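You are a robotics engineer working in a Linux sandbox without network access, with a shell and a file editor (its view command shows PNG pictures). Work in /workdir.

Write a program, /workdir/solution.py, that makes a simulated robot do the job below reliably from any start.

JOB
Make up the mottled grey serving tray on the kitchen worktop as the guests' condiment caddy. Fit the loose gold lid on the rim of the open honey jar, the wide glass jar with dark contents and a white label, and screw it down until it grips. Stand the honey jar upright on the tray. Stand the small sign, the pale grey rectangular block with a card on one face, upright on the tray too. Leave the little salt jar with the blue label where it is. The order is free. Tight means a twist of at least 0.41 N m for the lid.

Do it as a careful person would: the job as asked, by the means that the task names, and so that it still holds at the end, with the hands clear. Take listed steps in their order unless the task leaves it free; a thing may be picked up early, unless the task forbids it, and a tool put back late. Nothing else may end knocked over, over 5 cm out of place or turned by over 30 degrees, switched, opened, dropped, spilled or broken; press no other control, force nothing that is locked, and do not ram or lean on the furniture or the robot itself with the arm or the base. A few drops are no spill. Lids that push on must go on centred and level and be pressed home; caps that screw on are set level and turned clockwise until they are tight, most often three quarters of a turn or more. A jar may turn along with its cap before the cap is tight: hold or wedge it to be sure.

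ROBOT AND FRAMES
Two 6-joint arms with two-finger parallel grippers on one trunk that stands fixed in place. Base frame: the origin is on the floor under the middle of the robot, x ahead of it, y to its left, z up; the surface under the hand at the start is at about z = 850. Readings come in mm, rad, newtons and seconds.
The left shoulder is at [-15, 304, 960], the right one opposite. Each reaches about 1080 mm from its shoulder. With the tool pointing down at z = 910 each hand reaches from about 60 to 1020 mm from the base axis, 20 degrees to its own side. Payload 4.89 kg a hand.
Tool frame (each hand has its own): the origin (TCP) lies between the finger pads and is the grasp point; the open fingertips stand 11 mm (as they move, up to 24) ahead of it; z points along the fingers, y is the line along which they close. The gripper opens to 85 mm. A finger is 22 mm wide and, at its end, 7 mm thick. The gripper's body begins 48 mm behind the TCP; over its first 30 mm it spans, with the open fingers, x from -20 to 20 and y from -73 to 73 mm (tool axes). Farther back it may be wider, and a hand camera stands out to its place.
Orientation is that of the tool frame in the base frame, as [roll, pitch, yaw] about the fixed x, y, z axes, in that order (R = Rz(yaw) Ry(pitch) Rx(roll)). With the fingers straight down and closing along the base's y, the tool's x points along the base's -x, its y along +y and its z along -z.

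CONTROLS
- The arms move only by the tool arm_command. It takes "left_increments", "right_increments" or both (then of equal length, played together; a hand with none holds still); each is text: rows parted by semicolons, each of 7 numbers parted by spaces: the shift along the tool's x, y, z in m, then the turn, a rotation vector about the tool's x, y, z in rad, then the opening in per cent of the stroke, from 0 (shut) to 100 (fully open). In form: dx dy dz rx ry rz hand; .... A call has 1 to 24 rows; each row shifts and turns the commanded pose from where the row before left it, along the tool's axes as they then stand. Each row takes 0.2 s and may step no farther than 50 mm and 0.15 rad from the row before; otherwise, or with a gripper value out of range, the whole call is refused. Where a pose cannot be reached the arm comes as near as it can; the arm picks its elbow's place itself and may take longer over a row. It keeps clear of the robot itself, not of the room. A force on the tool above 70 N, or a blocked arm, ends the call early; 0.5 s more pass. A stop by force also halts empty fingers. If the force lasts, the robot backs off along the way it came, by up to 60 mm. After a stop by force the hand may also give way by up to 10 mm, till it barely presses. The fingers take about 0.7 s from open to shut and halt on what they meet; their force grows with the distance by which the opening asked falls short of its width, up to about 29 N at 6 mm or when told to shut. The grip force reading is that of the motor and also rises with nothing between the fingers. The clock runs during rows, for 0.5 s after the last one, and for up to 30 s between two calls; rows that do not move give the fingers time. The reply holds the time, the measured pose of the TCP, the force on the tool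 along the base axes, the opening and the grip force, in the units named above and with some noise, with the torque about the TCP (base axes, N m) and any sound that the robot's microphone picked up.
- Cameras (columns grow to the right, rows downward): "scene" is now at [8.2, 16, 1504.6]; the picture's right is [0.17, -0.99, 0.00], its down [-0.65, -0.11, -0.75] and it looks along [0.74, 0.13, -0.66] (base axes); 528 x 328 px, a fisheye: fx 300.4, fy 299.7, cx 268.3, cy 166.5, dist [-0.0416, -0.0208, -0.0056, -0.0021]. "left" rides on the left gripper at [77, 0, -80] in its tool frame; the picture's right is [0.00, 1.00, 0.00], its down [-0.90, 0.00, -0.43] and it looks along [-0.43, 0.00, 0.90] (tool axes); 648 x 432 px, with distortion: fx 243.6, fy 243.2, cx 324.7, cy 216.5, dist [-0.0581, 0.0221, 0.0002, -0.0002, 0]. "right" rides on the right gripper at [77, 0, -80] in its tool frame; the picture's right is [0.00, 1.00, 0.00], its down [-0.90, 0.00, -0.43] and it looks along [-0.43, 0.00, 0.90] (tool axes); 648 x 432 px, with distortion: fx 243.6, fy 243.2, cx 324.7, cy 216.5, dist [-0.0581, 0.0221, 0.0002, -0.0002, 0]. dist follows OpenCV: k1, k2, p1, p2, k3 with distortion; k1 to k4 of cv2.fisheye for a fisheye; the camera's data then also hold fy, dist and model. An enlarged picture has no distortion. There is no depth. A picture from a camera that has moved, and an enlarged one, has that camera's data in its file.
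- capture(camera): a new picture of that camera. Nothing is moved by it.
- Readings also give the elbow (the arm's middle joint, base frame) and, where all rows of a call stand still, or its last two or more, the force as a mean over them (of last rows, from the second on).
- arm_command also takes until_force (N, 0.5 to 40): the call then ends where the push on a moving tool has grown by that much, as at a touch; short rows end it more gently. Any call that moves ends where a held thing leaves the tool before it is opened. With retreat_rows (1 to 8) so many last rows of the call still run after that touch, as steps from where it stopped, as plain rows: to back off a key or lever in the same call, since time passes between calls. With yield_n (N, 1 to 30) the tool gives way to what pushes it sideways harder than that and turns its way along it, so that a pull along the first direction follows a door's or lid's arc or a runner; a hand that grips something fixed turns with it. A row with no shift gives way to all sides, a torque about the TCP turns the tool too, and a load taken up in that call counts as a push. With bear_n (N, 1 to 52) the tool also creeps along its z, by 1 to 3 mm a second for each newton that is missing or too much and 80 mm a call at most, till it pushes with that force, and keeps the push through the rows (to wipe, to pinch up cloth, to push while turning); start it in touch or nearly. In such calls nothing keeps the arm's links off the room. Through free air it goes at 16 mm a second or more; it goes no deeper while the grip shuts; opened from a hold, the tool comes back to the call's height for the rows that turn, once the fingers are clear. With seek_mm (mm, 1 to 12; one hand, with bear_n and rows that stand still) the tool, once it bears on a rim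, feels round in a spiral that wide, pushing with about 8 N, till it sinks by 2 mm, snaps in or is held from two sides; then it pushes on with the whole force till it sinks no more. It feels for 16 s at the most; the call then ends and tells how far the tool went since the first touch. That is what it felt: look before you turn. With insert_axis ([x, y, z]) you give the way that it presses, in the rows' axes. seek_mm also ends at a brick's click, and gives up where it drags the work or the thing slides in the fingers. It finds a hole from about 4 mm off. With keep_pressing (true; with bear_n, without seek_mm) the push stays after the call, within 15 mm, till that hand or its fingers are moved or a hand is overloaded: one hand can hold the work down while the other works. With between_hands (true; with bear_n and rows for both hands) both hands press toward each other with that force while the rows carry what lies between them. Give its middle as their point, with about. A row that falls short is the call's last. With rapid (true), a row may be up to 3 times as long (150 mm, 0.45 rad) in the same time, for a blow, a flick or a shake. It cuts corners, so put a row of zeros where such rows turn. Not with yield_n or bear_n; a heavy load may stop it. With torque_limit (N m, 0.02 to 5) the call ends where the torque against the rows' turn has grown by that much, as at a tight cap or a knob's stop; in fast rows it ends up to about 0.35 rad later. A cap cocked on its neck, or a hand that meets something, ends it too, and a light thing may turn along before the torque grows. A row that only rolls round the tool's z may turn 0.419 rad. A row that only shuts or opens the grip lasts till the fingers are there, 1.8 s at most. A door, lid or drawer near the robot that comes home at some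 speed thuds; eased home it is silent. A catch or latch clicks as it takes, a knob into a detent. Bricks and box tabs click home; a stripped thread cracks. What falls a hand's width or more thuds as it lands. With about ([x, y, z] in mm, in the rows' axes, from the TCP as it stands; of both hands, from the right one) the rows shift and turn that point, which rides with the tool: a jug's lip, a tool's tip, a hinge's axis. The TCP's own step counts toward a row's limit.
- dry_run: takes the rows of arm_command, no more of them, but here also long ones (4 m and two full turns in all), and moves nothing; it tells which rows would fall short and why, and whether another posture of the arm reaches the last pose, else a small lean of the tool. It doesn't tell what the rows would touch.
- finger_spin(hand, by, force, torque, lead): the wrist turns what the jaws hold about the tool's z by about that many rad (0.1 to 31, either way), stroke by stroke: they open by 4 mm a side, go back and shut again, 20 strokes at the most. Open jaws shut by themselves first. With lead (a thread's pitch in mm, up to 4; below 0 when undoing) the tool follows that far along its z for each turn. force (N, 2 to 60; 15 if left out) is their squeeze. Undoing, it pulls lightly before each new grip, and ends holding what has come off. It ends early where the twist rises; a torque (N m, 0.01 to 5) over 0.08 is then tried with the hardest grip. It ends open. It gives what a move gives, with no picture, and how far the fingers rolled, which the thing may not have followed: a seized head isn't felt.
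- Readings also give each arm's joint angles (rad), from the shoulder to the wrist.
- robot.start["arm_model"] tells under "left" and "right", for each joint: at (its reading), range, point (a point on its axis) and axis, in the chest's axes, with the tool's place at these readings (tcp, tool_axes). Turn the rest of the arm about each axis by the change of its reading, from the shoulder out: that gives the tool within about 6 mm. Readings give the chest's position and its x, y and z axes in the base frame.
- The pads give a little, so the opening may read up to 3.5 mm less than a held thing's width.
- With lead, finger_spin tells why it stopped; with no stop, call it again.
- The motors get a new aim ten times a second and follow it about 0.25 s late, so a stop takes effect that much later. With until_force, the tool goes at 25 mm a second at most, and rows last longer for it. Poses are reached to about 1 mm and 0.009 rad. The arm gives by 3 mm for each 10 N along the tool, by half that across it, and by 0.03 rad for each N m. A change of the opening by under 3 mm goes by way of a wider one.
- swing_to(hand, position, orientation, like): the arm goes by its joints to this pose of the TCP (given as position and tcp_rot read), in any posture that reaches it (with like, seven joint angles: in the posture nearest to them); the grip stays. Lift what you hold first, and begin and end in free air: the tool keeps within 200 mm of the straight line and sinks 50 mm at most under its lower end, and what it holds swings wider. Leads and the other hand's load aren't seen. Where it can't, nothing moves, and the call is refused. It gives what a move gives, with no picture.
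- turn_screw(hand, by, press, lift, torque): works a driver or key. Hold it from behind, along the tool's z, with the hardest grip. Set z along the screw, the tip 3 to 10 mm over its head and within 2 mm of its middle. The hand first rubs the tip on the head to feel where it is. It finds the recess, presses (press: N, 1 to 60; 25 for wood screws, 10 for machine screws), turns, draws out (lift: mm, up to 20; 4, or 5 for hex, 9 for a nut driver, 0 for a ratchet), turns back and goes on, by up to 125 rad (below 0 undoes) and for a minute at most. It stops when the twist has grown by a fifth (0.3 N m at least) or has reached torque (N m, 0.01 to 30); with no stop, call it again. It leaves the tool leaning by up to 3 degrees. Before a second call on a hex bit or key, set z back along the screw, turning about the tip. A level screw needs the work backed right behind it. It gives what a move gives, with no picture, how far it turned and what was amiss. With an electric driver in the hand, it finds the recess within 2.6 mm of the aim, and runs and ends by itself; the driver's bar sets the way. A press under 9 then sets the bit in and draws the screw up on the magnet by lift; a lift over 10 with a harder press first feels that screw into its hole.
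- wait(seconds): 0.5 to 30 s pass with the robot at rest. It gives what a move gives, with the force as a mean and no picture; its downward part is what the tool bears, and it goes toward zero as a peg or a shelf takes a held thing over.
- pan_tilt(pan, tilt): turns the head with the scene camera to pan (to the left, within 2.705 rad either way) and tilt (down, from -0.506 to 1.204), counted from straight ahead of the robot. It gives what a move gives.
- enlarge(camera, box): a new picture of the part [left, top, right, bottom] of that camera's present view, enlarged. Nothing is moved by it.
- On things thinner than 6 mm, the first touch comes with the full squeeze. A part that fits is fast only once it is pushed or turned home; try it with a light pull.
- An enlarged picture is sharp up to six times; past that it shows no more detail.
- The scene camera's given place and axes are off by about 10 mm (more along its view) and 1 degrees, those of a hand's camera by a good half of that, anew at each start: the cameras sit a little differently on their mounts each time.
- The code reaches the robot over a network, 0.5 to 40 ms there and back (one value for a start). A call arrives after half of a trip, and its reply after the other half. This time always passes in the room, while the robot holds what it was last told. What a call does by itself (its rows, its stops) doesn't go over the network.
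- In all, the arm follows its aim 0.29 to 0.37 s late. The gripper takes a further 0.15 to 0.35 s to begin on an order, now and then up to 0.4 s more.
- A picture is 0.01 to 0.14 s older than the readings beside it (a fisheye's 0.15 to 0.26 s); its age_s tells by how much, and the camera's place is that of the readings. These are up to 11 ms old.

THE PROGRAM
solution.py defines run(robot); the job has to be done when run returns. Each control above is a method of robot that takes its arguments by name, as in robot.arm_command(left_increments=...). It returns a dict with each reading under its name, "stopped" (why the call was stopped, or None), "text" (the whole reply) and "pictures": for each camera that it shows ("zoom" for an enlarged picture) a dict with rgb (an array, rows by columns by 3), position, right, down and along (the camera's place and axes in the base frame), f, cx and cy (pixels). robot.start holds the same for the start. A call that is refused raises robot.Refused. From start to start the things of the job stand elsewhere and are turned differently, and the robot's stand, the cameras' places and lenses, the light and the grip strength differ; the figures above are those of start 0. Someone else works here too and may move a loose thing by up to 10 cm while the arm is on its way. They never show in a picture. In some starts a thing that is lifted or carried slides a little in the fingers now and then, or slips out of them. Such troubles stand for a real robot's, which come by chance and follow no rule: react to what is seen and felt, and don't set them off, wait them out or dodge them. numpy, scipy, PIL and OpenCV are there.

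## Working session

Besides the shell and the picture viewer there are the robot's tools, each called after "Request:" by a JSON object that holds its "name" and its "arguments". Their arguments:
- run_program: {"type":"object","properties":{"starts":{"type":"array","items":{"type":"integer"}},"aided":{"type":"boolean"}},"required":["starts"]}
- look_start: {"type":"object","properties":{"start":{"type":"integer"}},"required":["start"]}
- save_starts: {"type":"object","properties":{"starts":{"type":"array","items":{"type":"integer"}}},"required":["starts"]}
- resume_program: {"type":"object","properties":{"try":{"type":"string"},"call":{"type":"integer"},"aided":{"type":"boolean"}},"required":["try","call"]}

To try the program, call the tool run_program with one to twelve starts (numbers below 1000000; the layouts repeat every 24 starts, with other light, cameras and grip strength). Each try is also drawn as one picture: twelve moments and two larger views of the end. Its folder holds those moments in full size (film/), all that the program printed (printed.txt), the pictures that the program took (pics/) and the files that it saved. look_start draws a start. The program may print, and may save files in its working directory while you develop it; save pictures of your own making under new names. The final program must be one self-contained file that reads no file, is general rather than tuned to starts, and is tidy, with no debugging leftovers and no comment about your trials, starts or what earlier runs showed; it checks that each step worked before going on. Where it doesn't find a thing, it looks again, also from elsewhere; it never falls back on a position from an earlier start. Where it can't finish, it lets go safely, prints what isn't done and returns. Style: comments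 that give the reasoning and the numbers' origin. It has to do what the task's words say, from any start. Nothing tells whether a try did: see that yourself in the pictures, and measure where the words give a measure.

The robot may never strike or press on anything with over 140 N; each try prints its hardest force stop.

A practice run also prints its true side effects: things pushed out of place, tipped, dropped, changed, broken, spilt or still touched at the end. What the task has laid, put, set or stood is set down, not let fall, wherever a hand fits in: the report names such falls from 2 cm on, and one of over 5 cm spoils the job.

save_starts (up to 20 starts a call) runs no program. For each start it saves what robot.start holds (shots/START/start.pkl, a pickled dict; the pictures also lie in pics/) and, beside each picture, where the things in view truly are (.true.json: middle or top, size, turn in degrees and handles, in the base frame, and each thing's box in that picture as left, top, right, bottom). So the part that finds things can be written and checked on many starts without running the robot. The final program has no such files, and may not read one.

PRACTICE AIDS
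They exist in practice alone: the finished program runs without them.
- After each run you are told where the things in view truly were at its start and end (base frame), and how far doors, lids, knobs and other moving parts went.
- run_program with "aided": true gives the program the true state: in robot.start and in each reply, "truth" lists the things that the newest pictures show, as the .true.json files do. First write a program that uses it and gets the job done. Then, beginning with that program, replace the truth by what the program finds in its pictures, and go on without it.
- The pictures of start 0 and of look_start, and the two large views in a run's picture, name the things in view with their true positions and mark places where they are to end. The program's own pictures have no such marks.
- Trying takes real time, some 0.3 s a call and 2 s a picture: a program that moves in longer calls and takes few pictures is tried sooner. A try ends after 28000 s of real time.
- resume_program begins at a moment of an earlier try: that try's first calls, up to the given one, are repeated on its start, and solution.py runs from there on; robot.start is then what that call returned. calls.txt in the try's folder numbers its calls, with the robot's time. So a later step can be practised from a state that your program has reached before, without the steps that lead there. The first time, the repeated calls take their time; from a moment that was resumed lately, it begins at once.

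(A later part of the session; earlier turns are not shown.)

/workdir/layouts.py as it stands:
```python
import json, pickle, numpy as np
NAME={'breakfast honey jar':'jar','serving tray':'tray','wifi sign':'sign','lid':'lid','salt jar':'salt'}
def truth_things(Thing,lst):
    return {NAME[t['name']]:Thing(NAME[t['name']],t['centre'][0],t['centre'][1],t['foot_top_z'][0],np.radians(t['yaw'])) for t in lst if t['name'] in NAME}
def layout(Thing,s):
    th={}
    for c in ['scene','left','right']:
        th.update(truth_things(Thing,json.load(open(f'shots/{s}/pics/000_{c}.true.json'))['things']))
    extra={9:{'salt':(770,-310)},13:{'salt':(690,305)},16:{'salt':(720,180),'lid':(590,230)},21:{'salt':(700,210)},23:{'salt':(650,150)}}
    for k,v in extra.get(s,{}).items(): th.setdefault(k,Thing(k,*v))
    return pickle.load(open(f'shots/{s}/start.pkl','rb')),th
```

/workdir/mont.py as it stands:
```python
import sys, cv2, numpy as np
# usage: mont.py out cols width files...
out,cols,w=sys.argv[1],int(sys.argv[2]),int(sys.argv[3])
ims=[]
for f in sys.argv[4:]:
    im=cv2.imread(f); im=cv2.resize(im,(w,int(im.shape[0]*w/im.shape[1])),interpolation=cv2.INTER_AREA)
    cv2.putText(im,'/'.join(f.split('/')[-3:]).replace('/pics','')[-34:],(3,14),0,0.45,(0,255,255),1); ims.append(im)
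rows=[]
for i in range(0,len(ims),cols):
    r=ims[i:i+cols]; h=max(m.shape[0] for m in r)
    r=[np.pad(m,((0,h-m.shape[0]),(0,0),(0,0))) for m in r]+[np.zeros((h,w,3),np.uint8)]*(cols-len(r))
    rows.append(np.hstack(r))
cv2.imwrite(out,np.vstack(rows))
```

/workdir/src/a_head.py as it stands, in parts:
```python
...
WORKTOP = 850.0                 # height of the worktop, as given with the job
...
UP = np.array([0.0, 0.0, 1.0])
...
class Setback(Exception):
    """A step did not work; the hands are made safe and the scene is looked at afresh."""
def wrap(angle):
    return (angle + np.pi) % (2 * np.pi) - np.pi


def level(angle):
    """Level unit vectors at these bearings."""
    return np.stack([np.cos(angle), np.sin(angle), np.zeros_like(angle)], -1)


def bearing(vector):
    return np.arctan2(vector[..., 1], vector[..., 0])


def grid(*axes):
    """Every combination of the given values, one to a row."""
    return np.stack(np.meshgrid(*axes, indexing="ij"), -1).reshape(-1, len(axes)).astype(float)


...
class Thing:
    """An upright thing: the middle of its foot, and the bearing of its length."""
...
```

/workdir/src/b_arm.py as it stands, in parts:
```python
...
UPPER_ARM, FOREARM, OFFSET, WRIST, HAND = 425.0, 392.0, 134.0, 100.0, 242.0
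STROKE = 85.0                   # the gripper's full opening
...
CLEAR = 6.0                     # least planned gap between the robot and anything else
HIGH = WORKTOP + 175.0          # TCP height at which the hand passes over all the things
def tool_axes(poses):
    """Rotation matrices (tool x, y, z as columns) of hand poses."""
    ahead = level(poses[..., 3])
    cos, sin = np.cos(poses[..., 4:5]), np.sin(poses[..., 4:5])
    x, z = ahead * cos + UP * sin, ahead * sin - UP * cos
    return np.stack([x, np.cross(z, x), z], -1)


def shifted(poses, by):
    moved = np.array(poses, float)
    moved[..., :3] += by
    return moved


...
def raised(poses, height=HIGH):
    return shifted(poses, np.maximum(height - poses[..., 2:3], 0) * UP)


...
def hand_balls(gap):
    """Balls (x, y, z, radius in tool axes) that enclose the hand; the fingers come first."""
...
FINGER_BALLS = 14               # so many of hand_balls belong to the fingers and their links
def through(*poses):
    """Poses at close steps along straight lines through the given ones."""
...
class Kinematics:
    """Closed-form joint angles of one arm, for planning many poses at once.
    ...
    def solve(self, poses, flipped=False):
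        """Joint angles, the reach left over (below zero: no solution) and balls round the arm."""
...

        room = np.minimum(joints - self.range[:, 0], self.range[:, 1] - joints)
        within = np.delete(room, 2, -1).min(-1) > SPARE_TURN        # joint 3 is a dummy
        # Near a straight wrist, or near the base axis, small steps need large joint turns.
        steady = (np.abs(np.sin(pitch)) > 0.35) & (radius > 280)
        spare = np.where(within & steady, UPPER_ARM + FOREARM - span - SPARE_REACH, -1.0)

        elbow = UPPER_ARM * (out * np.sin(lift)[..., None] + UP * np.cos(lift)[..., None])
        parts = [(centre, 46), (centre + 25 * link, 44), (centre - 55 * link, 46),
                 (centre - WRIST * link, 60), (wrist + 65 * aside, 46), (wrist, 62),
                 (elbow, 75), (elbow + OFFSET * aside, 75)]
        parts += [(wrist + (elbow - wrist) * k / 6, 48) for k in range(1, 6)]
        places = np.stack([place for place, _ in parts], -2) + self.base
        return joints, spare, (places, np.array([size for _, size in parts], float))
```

```bash
cd /workdir; cat > src/c_motion.py <<'E'
# Wall cupboards hang 470 mm above the worktop, from about 980 mm from the robot's axis on.
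HEADROOM, HEADROOM_FROM = WORKTOP + 455.0, 940.0
FAST, GENTLE, SLOW = (40.0, 0.13), (18.0, 0.08), (8.0, 0.05)    # mm and rad to a row of 0.2 s


@dataclass
class Balls:
    """An arm as an obstacle."""
    places: np.ndarray
    radii: np.ndarray

    def distance(self, points):
        apart = np.linalg.norm(points[..., None, :] - self.places, axis=-1)
        return (apart - self.radii).min(-1)

    def hide(self, eye, points):
        """Which of the points the balls hide from an eye."""
        rays = (points - eye) / np.linalg.norm(points - eye, axis=-1, keepdims=True)
        centres = self.places - eye
        along = np.maximum(rays @ centres.T, 0)
        return ((centres ** 2).sum(-1) - along ** 2 < self.radii ** 2).any(-1)


class Link:
    """The robot's controls, with the newest readings at hand."""

    def __init__(self, robot):
        self.robot = robot
        self.readings = robot.start

    def call(self, control, **arguments):
        try:
            reply = getattr(self.robot, control)(**arguments)
        except self.robot.Refused as refusal:
            raise Setback(f"{control} was refused: {refusal}") from refusal
        if "time_s" in reply:
            self.readings = reply
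        return reply


class Arm:
    """Moves one arm and checks poses for it."""

    def __init__(self, link, side):
        self.link, self.side = link, side
        self.kinematics = Kinematics(link.robot.start, side)
        self.flipped = False
        self.opening = STROKE       # the gap that the fingers were last told
        # At rest the hand hangs 410 mm from the arm's base, 30 degrees outward: there
        # neither hand nor elbow stands between the head camera and the worktop.
        outward = -self.kinematics.mirror * np.radians(30)
        x, y, _ = self.kinematics.base + 410 * level(outward)
        self.rest = np.array([x, y, HIGH + 20, outward + np.pi, 0.0])

    def reading(self, name):
        return np.array(self.link.readings[f"{self.side}_{name}"], float)

    @property
    def axes(self):
        return Rotation.from_euler("xyz", self.reading("tcp_rot")).as_matrix()

    @property
    def pose(self):
        axes = self.axes
        return np.array([*self.reading("position"), np.arctan2(axes[0, 1], -axes[1, 1]),
                         np.arctan2(axes[2, 0], -axes[2, 2])])

    @property
    def gap(self):
        return float(self.reading("finger_gap"))

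    def balls(self, poses, hand, flipped=None):
        """Joint angles, spare reach, and the places and radii of the hand's and arm's balls."""
        flipped = self.flipped if flipped is None else flipped
        joints, spare, (places, radii) = self.kinematics.solve(poses, flipped)
        carried = poses[..., None, :3] + hand[:, :3] @ np.swapaxes(tool_axes(poses), -1, -2)
        return joints, spare, np.concatenate([carried, places], -2), np.r_[hand[:, 3], radii]

    def body(self, pose=None, gap=None):
        """The arm as an obstacle, by default as it stands."""
        hand = hand_balls(self.gap if gap is None else gap)
        return Balls(*self.balls(self.pose if pose is None else pose, hand)[2:])

    def room(self, poses, obstacles, hand, target=None, flipped=None):
        """The least gap to anything at each pose; below zero where the pose is out of reach.

        The fingers may be at the target and near the worktop; the rest of the arm may not.
        """
        _, spare, places, radii = self.balls(poses, hand, flipped)
        over = places[..., 2] - radii - WORKTOP
        over[..., :FINGER_BALLS] += CLEAR
        outside = np.hypot(places[..., 0], places[..., 1]) + radii - HEADROOM_FROM
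        gaps = np.minimum(over, np.maximum(HEADROOM - places[..., 2] - radii, -outside))
        for obstacle in obstacles:
            first = FINGER_BALLS if obstacle is target else 0
            gaps[..., first:] = np.minimum(
                gaps[..., first:], obstacle.distance(places[..., first:, :]) - radii[first:])
        return np.where(spare > 0, gaps.min(-1), -1.0)

    def unwound(self, poses, flipped=None):
        """The poses with whole turns added to their headings so that the last joint stays in range."""
        poses = np.array(poses, float)
        joints = self.kinematics.solve(poses, self.flipped if flipped is None else flipped)[0]
        expected = self.kinematics.mirror * (joints[:, 0] - joints[:, 6])
        expected += poses[0, 3] - expected[0]
        poses[:, 3] = expected + wrap(poses[:, 3] - expected)
        return poses

    def passes(self, poses, obstacles, hand, target=None, flipped=None):
        """Whether the straight lines through the poses are clear and in reach throughout."""
        path = through(*self.unwound(poses, flipped))
        joints = self.kinematics.solve(path, self.flipped if flipped is None else flipped)[0]
        if np.abs(np.diff(joints, axis=0)).max() > 0.5:     # a joint would jump round its end
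            return False
        room = self.room(path, obstacles, hand, target, flipped)
        # A hand that stands tight already may still leave, as long as it comes no closer.
        return room.min() >= min(CLEAR, max(room[0] - 1.0, 0.0))

    def move(self, *poses, pace=FAST, **options):
        """Goes through the poses, easing in and out of each. Returns why it stopped, if it did."""
        stops = self.unwound([self.pose, *poses])
        position, axes = stops[0, :3], self.axes
        for a, b in zip(stops, stops[1:]):
            even = max(np.linalg.norm(b[:3] - a[:3]) / pace[0], np.linalg.norm(b[3:] - a[3:]) / pace[1])
            # The first and last rows are half as long as the others.
            steps = np.r_[0.5, np.ones(int(np.ceil(max(even - 1, 0)))), 0.5]
            rows = []
            for pose in a + np.outer(np.cumsum(steps) / steps.sum(), b - a):
                following = tool_axes(pose)
                rows.append([*(axes.T @ (pose[:3] - position) / 1000),
                             *Rotation.from_matrix(axes.T @ following).as_rotvec()])
                position, axes = pose[:3], following
            stopped = self.play(rows, **options)
            if stopped:
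                return stopped
        return None

    def play(self, rows, **options):
        """Sends rows of shifts and turns, 24 to a call. Returns why it stopped, if it did."""
        percent = 100 * self.opening / STROKE
        lines = [" ".join(f"{value:.6f}" for value in (*row, percent)) for row in rows]
        for first in range(0, len(lines), 24):
            increments = {f"{self.side}_increments": "; ".join(lines[first:first + 24])}
            stopped = self.link.call("arm_command", **increments, **options)["stopped"]
            if stopped:
                return stopped
        return None

    def go(self, *poses, pace=FAST, within=None, **options):
        """Moves, and insists on arriving; with within (mm), corrects what is left over."""
        for _ in range(3):
            stopped = self.move(*poses, pace=pace, **options)
            miss = np.linalg.norm(self.pose[:3] - poses[-1][:3])
            if stopped or miss > 12:
                raise Setback(f"the {self.side} hand stopped {miss:.0f} mm short: {stopped}")
            if within is None or miss < within:
                return
            poses = poses[-1:]

    def fingers(self, gap):
        self.opening = float(np.clip(gap, 0, STROKE))
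        self.play([[0] * 6])

    def travel(self, goal, obstacles, hand=None, pace=FAST):
        """Goes to a pose over the top of the things, by way of the arm's easy middle if need be."""
        hand = hand_balls(self.opening) if hand is None else hand
        here = self.pose
        if np.linalg.norm(here[:3] - goal[:3]) < 3 and np.abs(wrap(here[3:] - goal[3:])).max() < 0.02:
            return
        inner = [[self.drawn_in(pose, by) for by in (0, 80, 200)] for pose in (here, goal)]
        ways = [[goal]] if min(here[2], goal[2]) >= HIGH - 30 else []
        ways += [[a, b, goal] for a in inner[0] for b in inner[1]]
        for way in ways:
            way = [pose for last, pose in zip([here, *way], way) if np.abs(pose - last).max() > 0.01]
            if self.passes([here, *way], obstacles, hand):
                return self.go(*way, pace=pace)
        raise Setback(f"no clear way for the {self.side} hand")

    def drawn_in(self, pose, by):
        """The pose raised over the things and drawn toward the arm's base."""
        return shifted(raised(pose), -by * level(bearing(pose[:3] - self.kinematics.base)))

    def swing(self, pose, flipped):
        """Goes by the joints to a pose in the other posture of the wrist."""
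        joints = self.kinematics.solve(pose, flipped)[0]
        orientation = Rotation.from_matrix(tool_axes(pose)).as_euler("xyz")
        self.link.call("swing_to", hand=self.side, position=pose[:3].tolist(),
                       orientation=orientation.tolist(), like=joints.tolist())
        self.flipped = bool(self.reading("joint angles")[5] < 0)
        if self.flipped != flipped or np.linalg.norm(self.pose[:3] - pose[:3]) > 12:
            raise Setback(f"the {self.side} wrist did not change its posture")


E
cat > exp.py <<'E'
import pickle
NAME={'breakfast honey jar':'jar','serving tray':'tray','wifi sign':'sign','lid':'lid','salt jar':'salt'}
def truth_things(lst):
    return {NAME[t['name']]:Thing(NAME[t['name']],t['centre'][0],t['centre'][1],t['foot_top_z'][0],np.radians(t['yaw'])) for t in lst if t['name'] in NAME}
CAM=np.array([77.,0,-80]); CAMAX=np.array([[0,1,0],[-.903,0,-.43],[-.43,0,.903]])
def pix(pic,P):
    d=P-pic['position']; x=d@pic['right'];y=d@pic['down'];z=d@pic['along']
    a=x/z;b=y/z;r=np.hypot(a,b)
    if pic.get('model')=='fisheye':
        t=np.arctan(r);k=pic['dist'];s=t*(1+k[0]*t**2+k[1]*t**4+k[2]*t**6+k[3]*t**8)/r
    else:
        k=pic['dist'];s=1+k[0]*r*r+k[1]*r**4
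    return pic['cx']+pic['f']*a*s, pic['cy']+pic.get('fy',pic['f'])*b*s
def run(robot):
    link=Link(robot); arms={s:Arm(link,s) for s in ('left','right')}; data=[]; th=truth_things(robot.start['truth'])
    rng=np.random.default_rng(int(robot.start['left_position'][0]*10))
    def keep(tag,cam,reply):
        th.update(truth_things(reply['truth']))
        pic=list(reply['pictures'].values())[0]
        data.append(dict(tag=tag,cam=cam,pic=pic,truth={k:vars(v).copy() for k,v in th.items()},read={k:v for k,v in link.readings.items() if k not in('pictures','truth','text')}))
        return pic
    for a in arms.values(): a.travel(a.rest,[])
    b=float(bearing(np.mean([robot.start[s+'_position'] for s in arms],0)))
    link.call('pan_tilt',pan=b,tilt=0.62); keep('wide','scene',link.call('capture',camera='scene'))
    mid=np.mean([th[k].foot for k in ('tray','jar','sign','lid')],0)
    link.call('pan_tilt',pan=float(bearing(mid)),tilt=float(np.arctan2(650,np.hypot(*mid[:2]))))
    keep('zoom','scene',link.call('enlarge',camera='scene',box=[132,60,396,268]))
    obs=list(th.values())
    def look(arm,point,dist,tag,steep,heading=None):
        c=grid(np.arange(-np.pi,np.pi,0.26),np.radians(np.arange(-30,31,10)),np.radians([0,8,16,24]))
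        poses=np.c_[np.zeros((len(c),3)),c[:,:2]]; ax=tool_axes(poses)
        ray=np.einsum('nij,nj->ni',ax,np.c_[-np.sin(c[:,2]),0*c[:,2],np.cos(c[:,2])])
        poses[:,:3]=point-dist*ray-ax@CAM
        ok=(arm.room(poses,obs,hand_balls(85))>15)&(-ray[:,2]>=steep)&(poses[:,2]>1000)
        if not ok.any(): print('no look',tag,arm.side); return False
        want=arm.pose[3] if heading is None else heading
        cost=np.where(ok,np.abs(wrap(poses[:,3]-want))+2*np.abs(poses[:,4])+3*(1+ray[:,2]),1e9)
        p=poses[cost.argmin()]; arm.travel(p,obs)
        pic=keep(tag+'_wide',arm.side,link.call('capture',camera=arm.side)) if heading is None else None
        ax=arm.axes; nom=dict(robot.start['pictures'][arm.side]); nom.update(position=arm.pose[:3]+ax@CAM,right=ax@CAMAX[0],down=ax@CAMAX[1],along=ax@CAMAX[2])
        u,v=pix(nom,point)
        keep(tag,arm.side,link.call('enlarge',camera=arm.side,box=[int(u-130),int(max(v-90,0)),int(u+130),int(v+90)]))
        return True
    arm=min(arms.values(),key=lambda a:np.linalg.norm(a.kinematics.base-th['jar'].foot))
    n=lambda: np.r_[rng.normal(0,10,2),0]
    look(arm,th['jar'].foot+96*UP+n(),200,'jar',0.8)
    h=arm.pose[3]
    for d in (1.5,-1.5): look(arm,th['jar'].foot+96*UP+n()*.3,150,'jar',0.99,h+d)
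    look(arm,th['lid'].foot+14*UP+n(),230,'lid',0.8)
    arm2=min(arms.values(),key=lambda a:np.linalg.norm(a.kinematics.base-th['sign'].foot))
    if arm2 is not arm: arm.travel(arm.rest,obs)
    look(arm2,th['sign'].foot+80*UP+n(),250,'sign',0.7)
    link.call('wait',seconds=0.5)
    keep('zoom_arm','scene',link.call('enlarge',camera='scene',box=[132,60,396,268]))
    pickle.dump(data,open('data.pkl','wb'))
E
cat src/a_head.py src/b_arm.py src/c_motion.py exp.py > solution.py
```

```text
(no output)
```

Request:
{"name": "run_program", "arguments": {"starts": [3,16], "aided": true}}

```text
start 3: the program ran to its end; ended at 40 s after 24 calls; force stops 0; side effects: none; picture: runs/008_start3/film.png
truly, at the start (base frame, mm): breakfast honey jar middle [890.0, -155.0, 898.0], turned -154.0 degrees; serving tray middle [1078.0, -272.0, 858.0], turned -41.0 degrees; wifi sign middle [952.0, 31.0, 907.0], turned -171.0 degrees; lid middle [651.0, -254.0, 857.0], turned -45.0 degrees; salt jar middle [818.0, -270.0, 892.0], turned -45.0 degrees
truly, at the end (base frame, mm): breakfast honey jar middle [890.0, -155.0, 898.0], turned -154.0 degrees; serving tray middle [1078.0, -272.0, 858.0], turned -41.0 degrees; wifi sign middle [952.0, 31.0, 907.0], turned -171.0 degrees; kitchen tap spout middle [467.0, -883.0, 1146.0], turned to 0.0 degrees (shut 0.0, open 60.0); washing-up liquid bottle middle [612.0, -852.0, 940.0], turned -115.0 degrees; scouring paste tub middle [681.0, -773.0, 899.0], turned -115.0 degrees; salt jar middle [818.0, -270.0, 892.0], turned -45.0 degrees; kitchen tap lever middle [488.0, -989.0, 925.0], turned to -0.0 degrees (shut 0.0, open 40.0); lighter trigger middle [1013.0, 358.0, 872.0], slid to -0.0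 (shut 0.0, open 3.0); gas lighter middle [985.0, 338.0, 860.0], turned -145.0 degrees; lid middle [651.0, -254.0, 857.0], turned -45.0 degrees; coffee jug middle [1296.0, 138.0, 941.0], turned -15.0 degrees
truly, parts that move: back right burner knob turns from 0 (shut) to 160 (open) degrees: 0 at the start, 0 to 0 on the way, 0 at the end; back left burner knob turns from 0 (shut) to 160 (open) degrees: 0 at the start, 0 to 0 on the way, 0 at the end; front right burner knob turns from 0 (shut) to 160 (open) degrees: 0 at the start, 0 to 0 on the way, 0 at the end; front left burner knob turns from 0 (shut) to 160 (open) degrees: 0 at the start, 0 to 0 on the way, 0 at the end; oven timer turns from 0 (shut) to 200 (open) degrees: 0 at the start, 0 to 0 on the way, 0 at the end; oven dial turns from 0 (shut) to 190 (open) degrees: 0 at the start, 0 to 0 on the way, 0 at the end; kitchen tap spout turns from 0 (shut) to 60 (open) degrees: 0 at the start, 0 to 0 on the way, 0 at the end; kitchen tap lever turns from 0 (shut) to 40 (open) degrees: -0 at the start, -0 to -0 on the way, -0 at the end

start 16: the program crashed; ended at 8 s after 4 calls; force stops 0; side effects: none; picture: runs/008_start16/film.png
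truly, at the start (base frame, mm): breakfast honey jar middle [694.0, 412.0, 898.0], turned -65.0 degrees; serving tray middle [896.0, 480.0, 858.0], turned 3.0 degrees; wifi sign middle [606.0, 566.0, 907.0], turned 59.0 degrees
truly, at the end (base frame, mm): breakfast honey jar middle [694.0, 412.0, 898.0], turned -65.0 degrees; serving tray middle [896.0, 480.0, 858.0], turned 3.0 degrees; wifi sign middle [606.0, 566.0, 907.0], turned 59.0 degrees; lighter trigger middle [413.0, 920.0, 872.0], slid to -0.0 (shut 0.0, open 3.0); gas lighter middle [407.0, 885.0, 860.0], turned -100.0 degrees; top kitchen drawer middle [240.0, 830.0, 685.0], slid to 0.0 (shut 0.0, open 390.0)
truly, parts that move: lighter trigger slides from 0 (shut) to 3 (open) mm: -0 at the start, -0 to -0 on the way, -0 at the end; top kitchen drawer slides from 0 (shut) to 390 (open) mm: 0 at the start, 0 to 0 on the way, 0 at the end
Traceback (most recent call last):
  File "solution.py", line 423, in run
    mid=np.mean([th[k].foot for k in ('tray','jar','sign','lid')],0)
                 ~~^^^
KeyError: 'lid'
```

```bash
cd /workdir; ls runs/008*; python3 mont.py pics/a.png 4 400 $(ls runs/008*/pics/*.png | grep -v 000_)
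```

```text
runs/008_start16:
calls.txt
film
film.png
pics
printed.txt
solution.py

runs/008_start3:
calls.txt
data.pkl
film
film.png
pics
printed.txt
solution.py
```

View /workdir/pics/a.png

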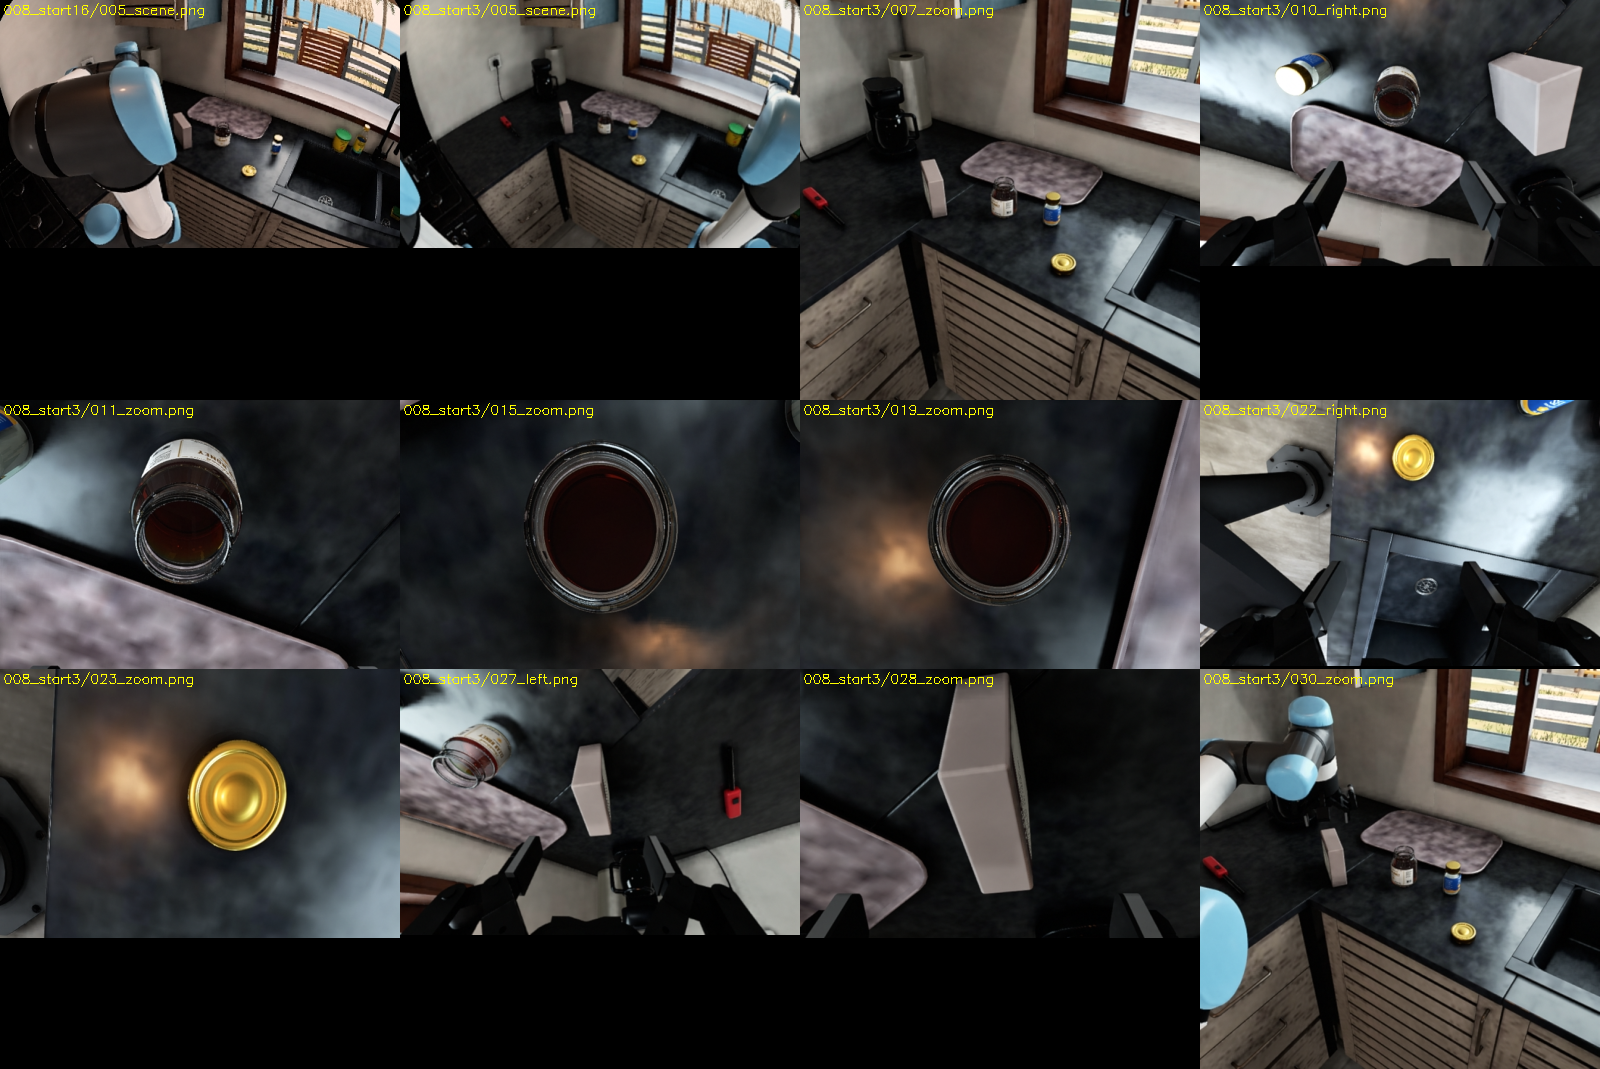

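```bash
cd /workdir; cat > t_balls.py <<'E'
from layouts import *
exec(open('src/a_head.py').read()+open('src/b_arm.py').read()+open('src/c_motion.py').read()+open('exp.py').read())
class R: pass
def draw(img,c,arm,pose,scale):
    b=arm.body(pose,85)
    for p,r in zip(b.places,b.radii):
        d=p-c['position']
        if d@c['along']<50: continue
        e1=np.cross(d,UP); e1/=np.linalg.norm(e1); e2=np.cross(d,e1); e2/=np.linalg.norm(e2)
        t=np.linspace(0,6.3,30)[:,None]; ring=p+r*(e1*np.cos(t)+e2*np.sin(t))
        if 'model' not in c: c=dict(c,dist=[0,0])
        u,v=pix(c,ring); cv2.polylines(img,[(np.c_[u,v]*scale).astype('i4')],False,(0,255,0),1)
d,th=layout(Thing,16); r=R(); r.start=d; arm=Arm(Link(r),'left')
c={k:np.array(v) if isinstance(v,list) else v for k,v in json.load(open('runs/008_start16/pics/005_scene.json')).items()}
im=cv2.resize(cv2.imread('runs/008_start16/pics/005_scene.png'),None,fx=1.6,fy=1.6); draw(im,c,arm,arm.rest,1.6)
D=pickle.load(open('runs/008_start3/data.pkl','rb'))[-1]; arm.link.readings=D['read']
im2=cv2.resize(D['pic']['rgb'][:264,:264,::-1],(525,525)); im2=(255*(im2/255)**.6).astype('u1'); draw(im2,D['pic'],arm,arm.pose,525/264)
cv2.imwrite('pics/a.png',np.hstack([im,im2]))
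E
python3 t_balls.py
```

```text
(no output)
```

View /workdir/pics/a.png

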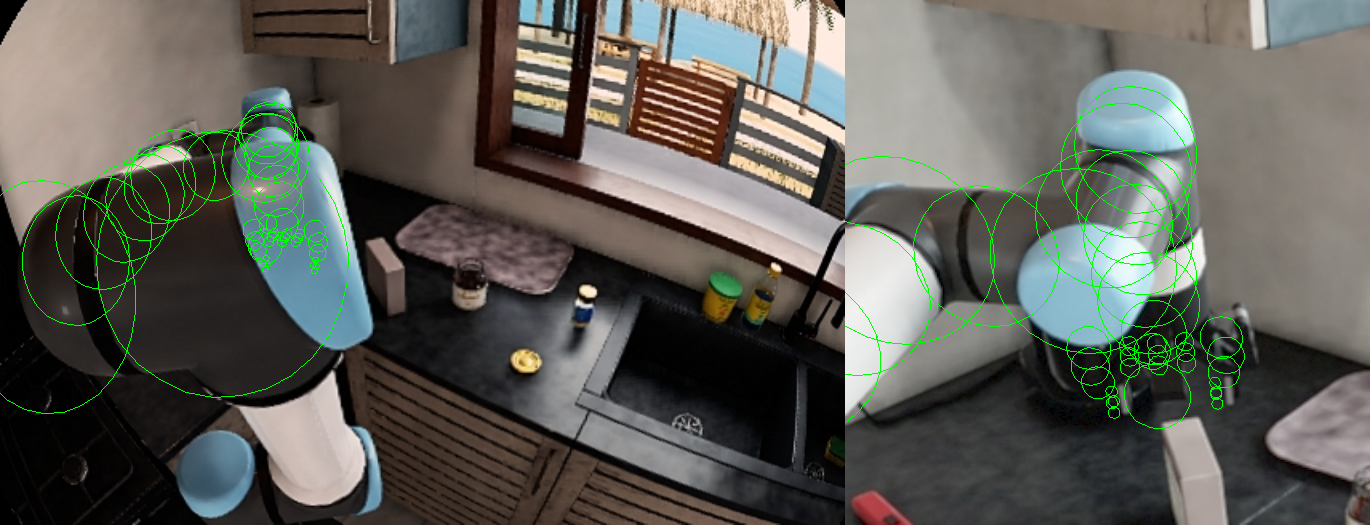

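```bash
cd /workdir; python3 - <<'E'
import re
s=open('src/b_arm.py').read()
s=s.replace("[(centre, 46), (centre + 25 * link, 44)","[(centre - 15 * z, 50), (centre + 25 * link, 44)")
s=s.replace("(elbow, 75), (elbow + OFFSET * aside, 75)]","(elbow, 75), (elbow + 150 * aside, 80)]")
open('src/b_arm.py','w').write(s)
s=open('src/c_motion.py').read()
s=s.replace("410 mm from the arm's base, 30 degrees","440 mm from the arm's base, 28 degrees").replace("np.radians(30)","np.radians(28)").replace("+ 410 *","+ 440 *")
open('src/c_motion.py','w').write(s)
s=open('exp.py').read()
s=s.replace("mid=np.mean([th[k].foot for k in ('tray','jar','sign','lid')],0)","mid=np.mean([t.foot for t in th.values()],0)")
s=s.replace("    look(arm,th['lid']","    if 'lid' in th: look(arm,th['lid']").replace("    look(arm2,th['sign']","    if 'sign' in th: look(arm2,th['sign']")
s=s.replace("    obs=list(th.values())\n","    for s in arms: keep('rest',s,link.call('capture',camera=s))\n    obs=list(th.values())\n")
s=s.replace("u-130),int(max(v-90,0)),int(u+130),int(v+90)","u-w),int(max(v-w*.66,0)),int(u+w),int(v+w*.66)").replace("        u,v=pix(nom,point)\n","        u,v=pix(nom,point); w=190 if tag=='sign' else 130\n")
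open('exp.py','w').write(s)
E
cat src/a_head.py src/b_arm.py src/c_motion.py exp.py > solution.py
```

```text
(no output)
```

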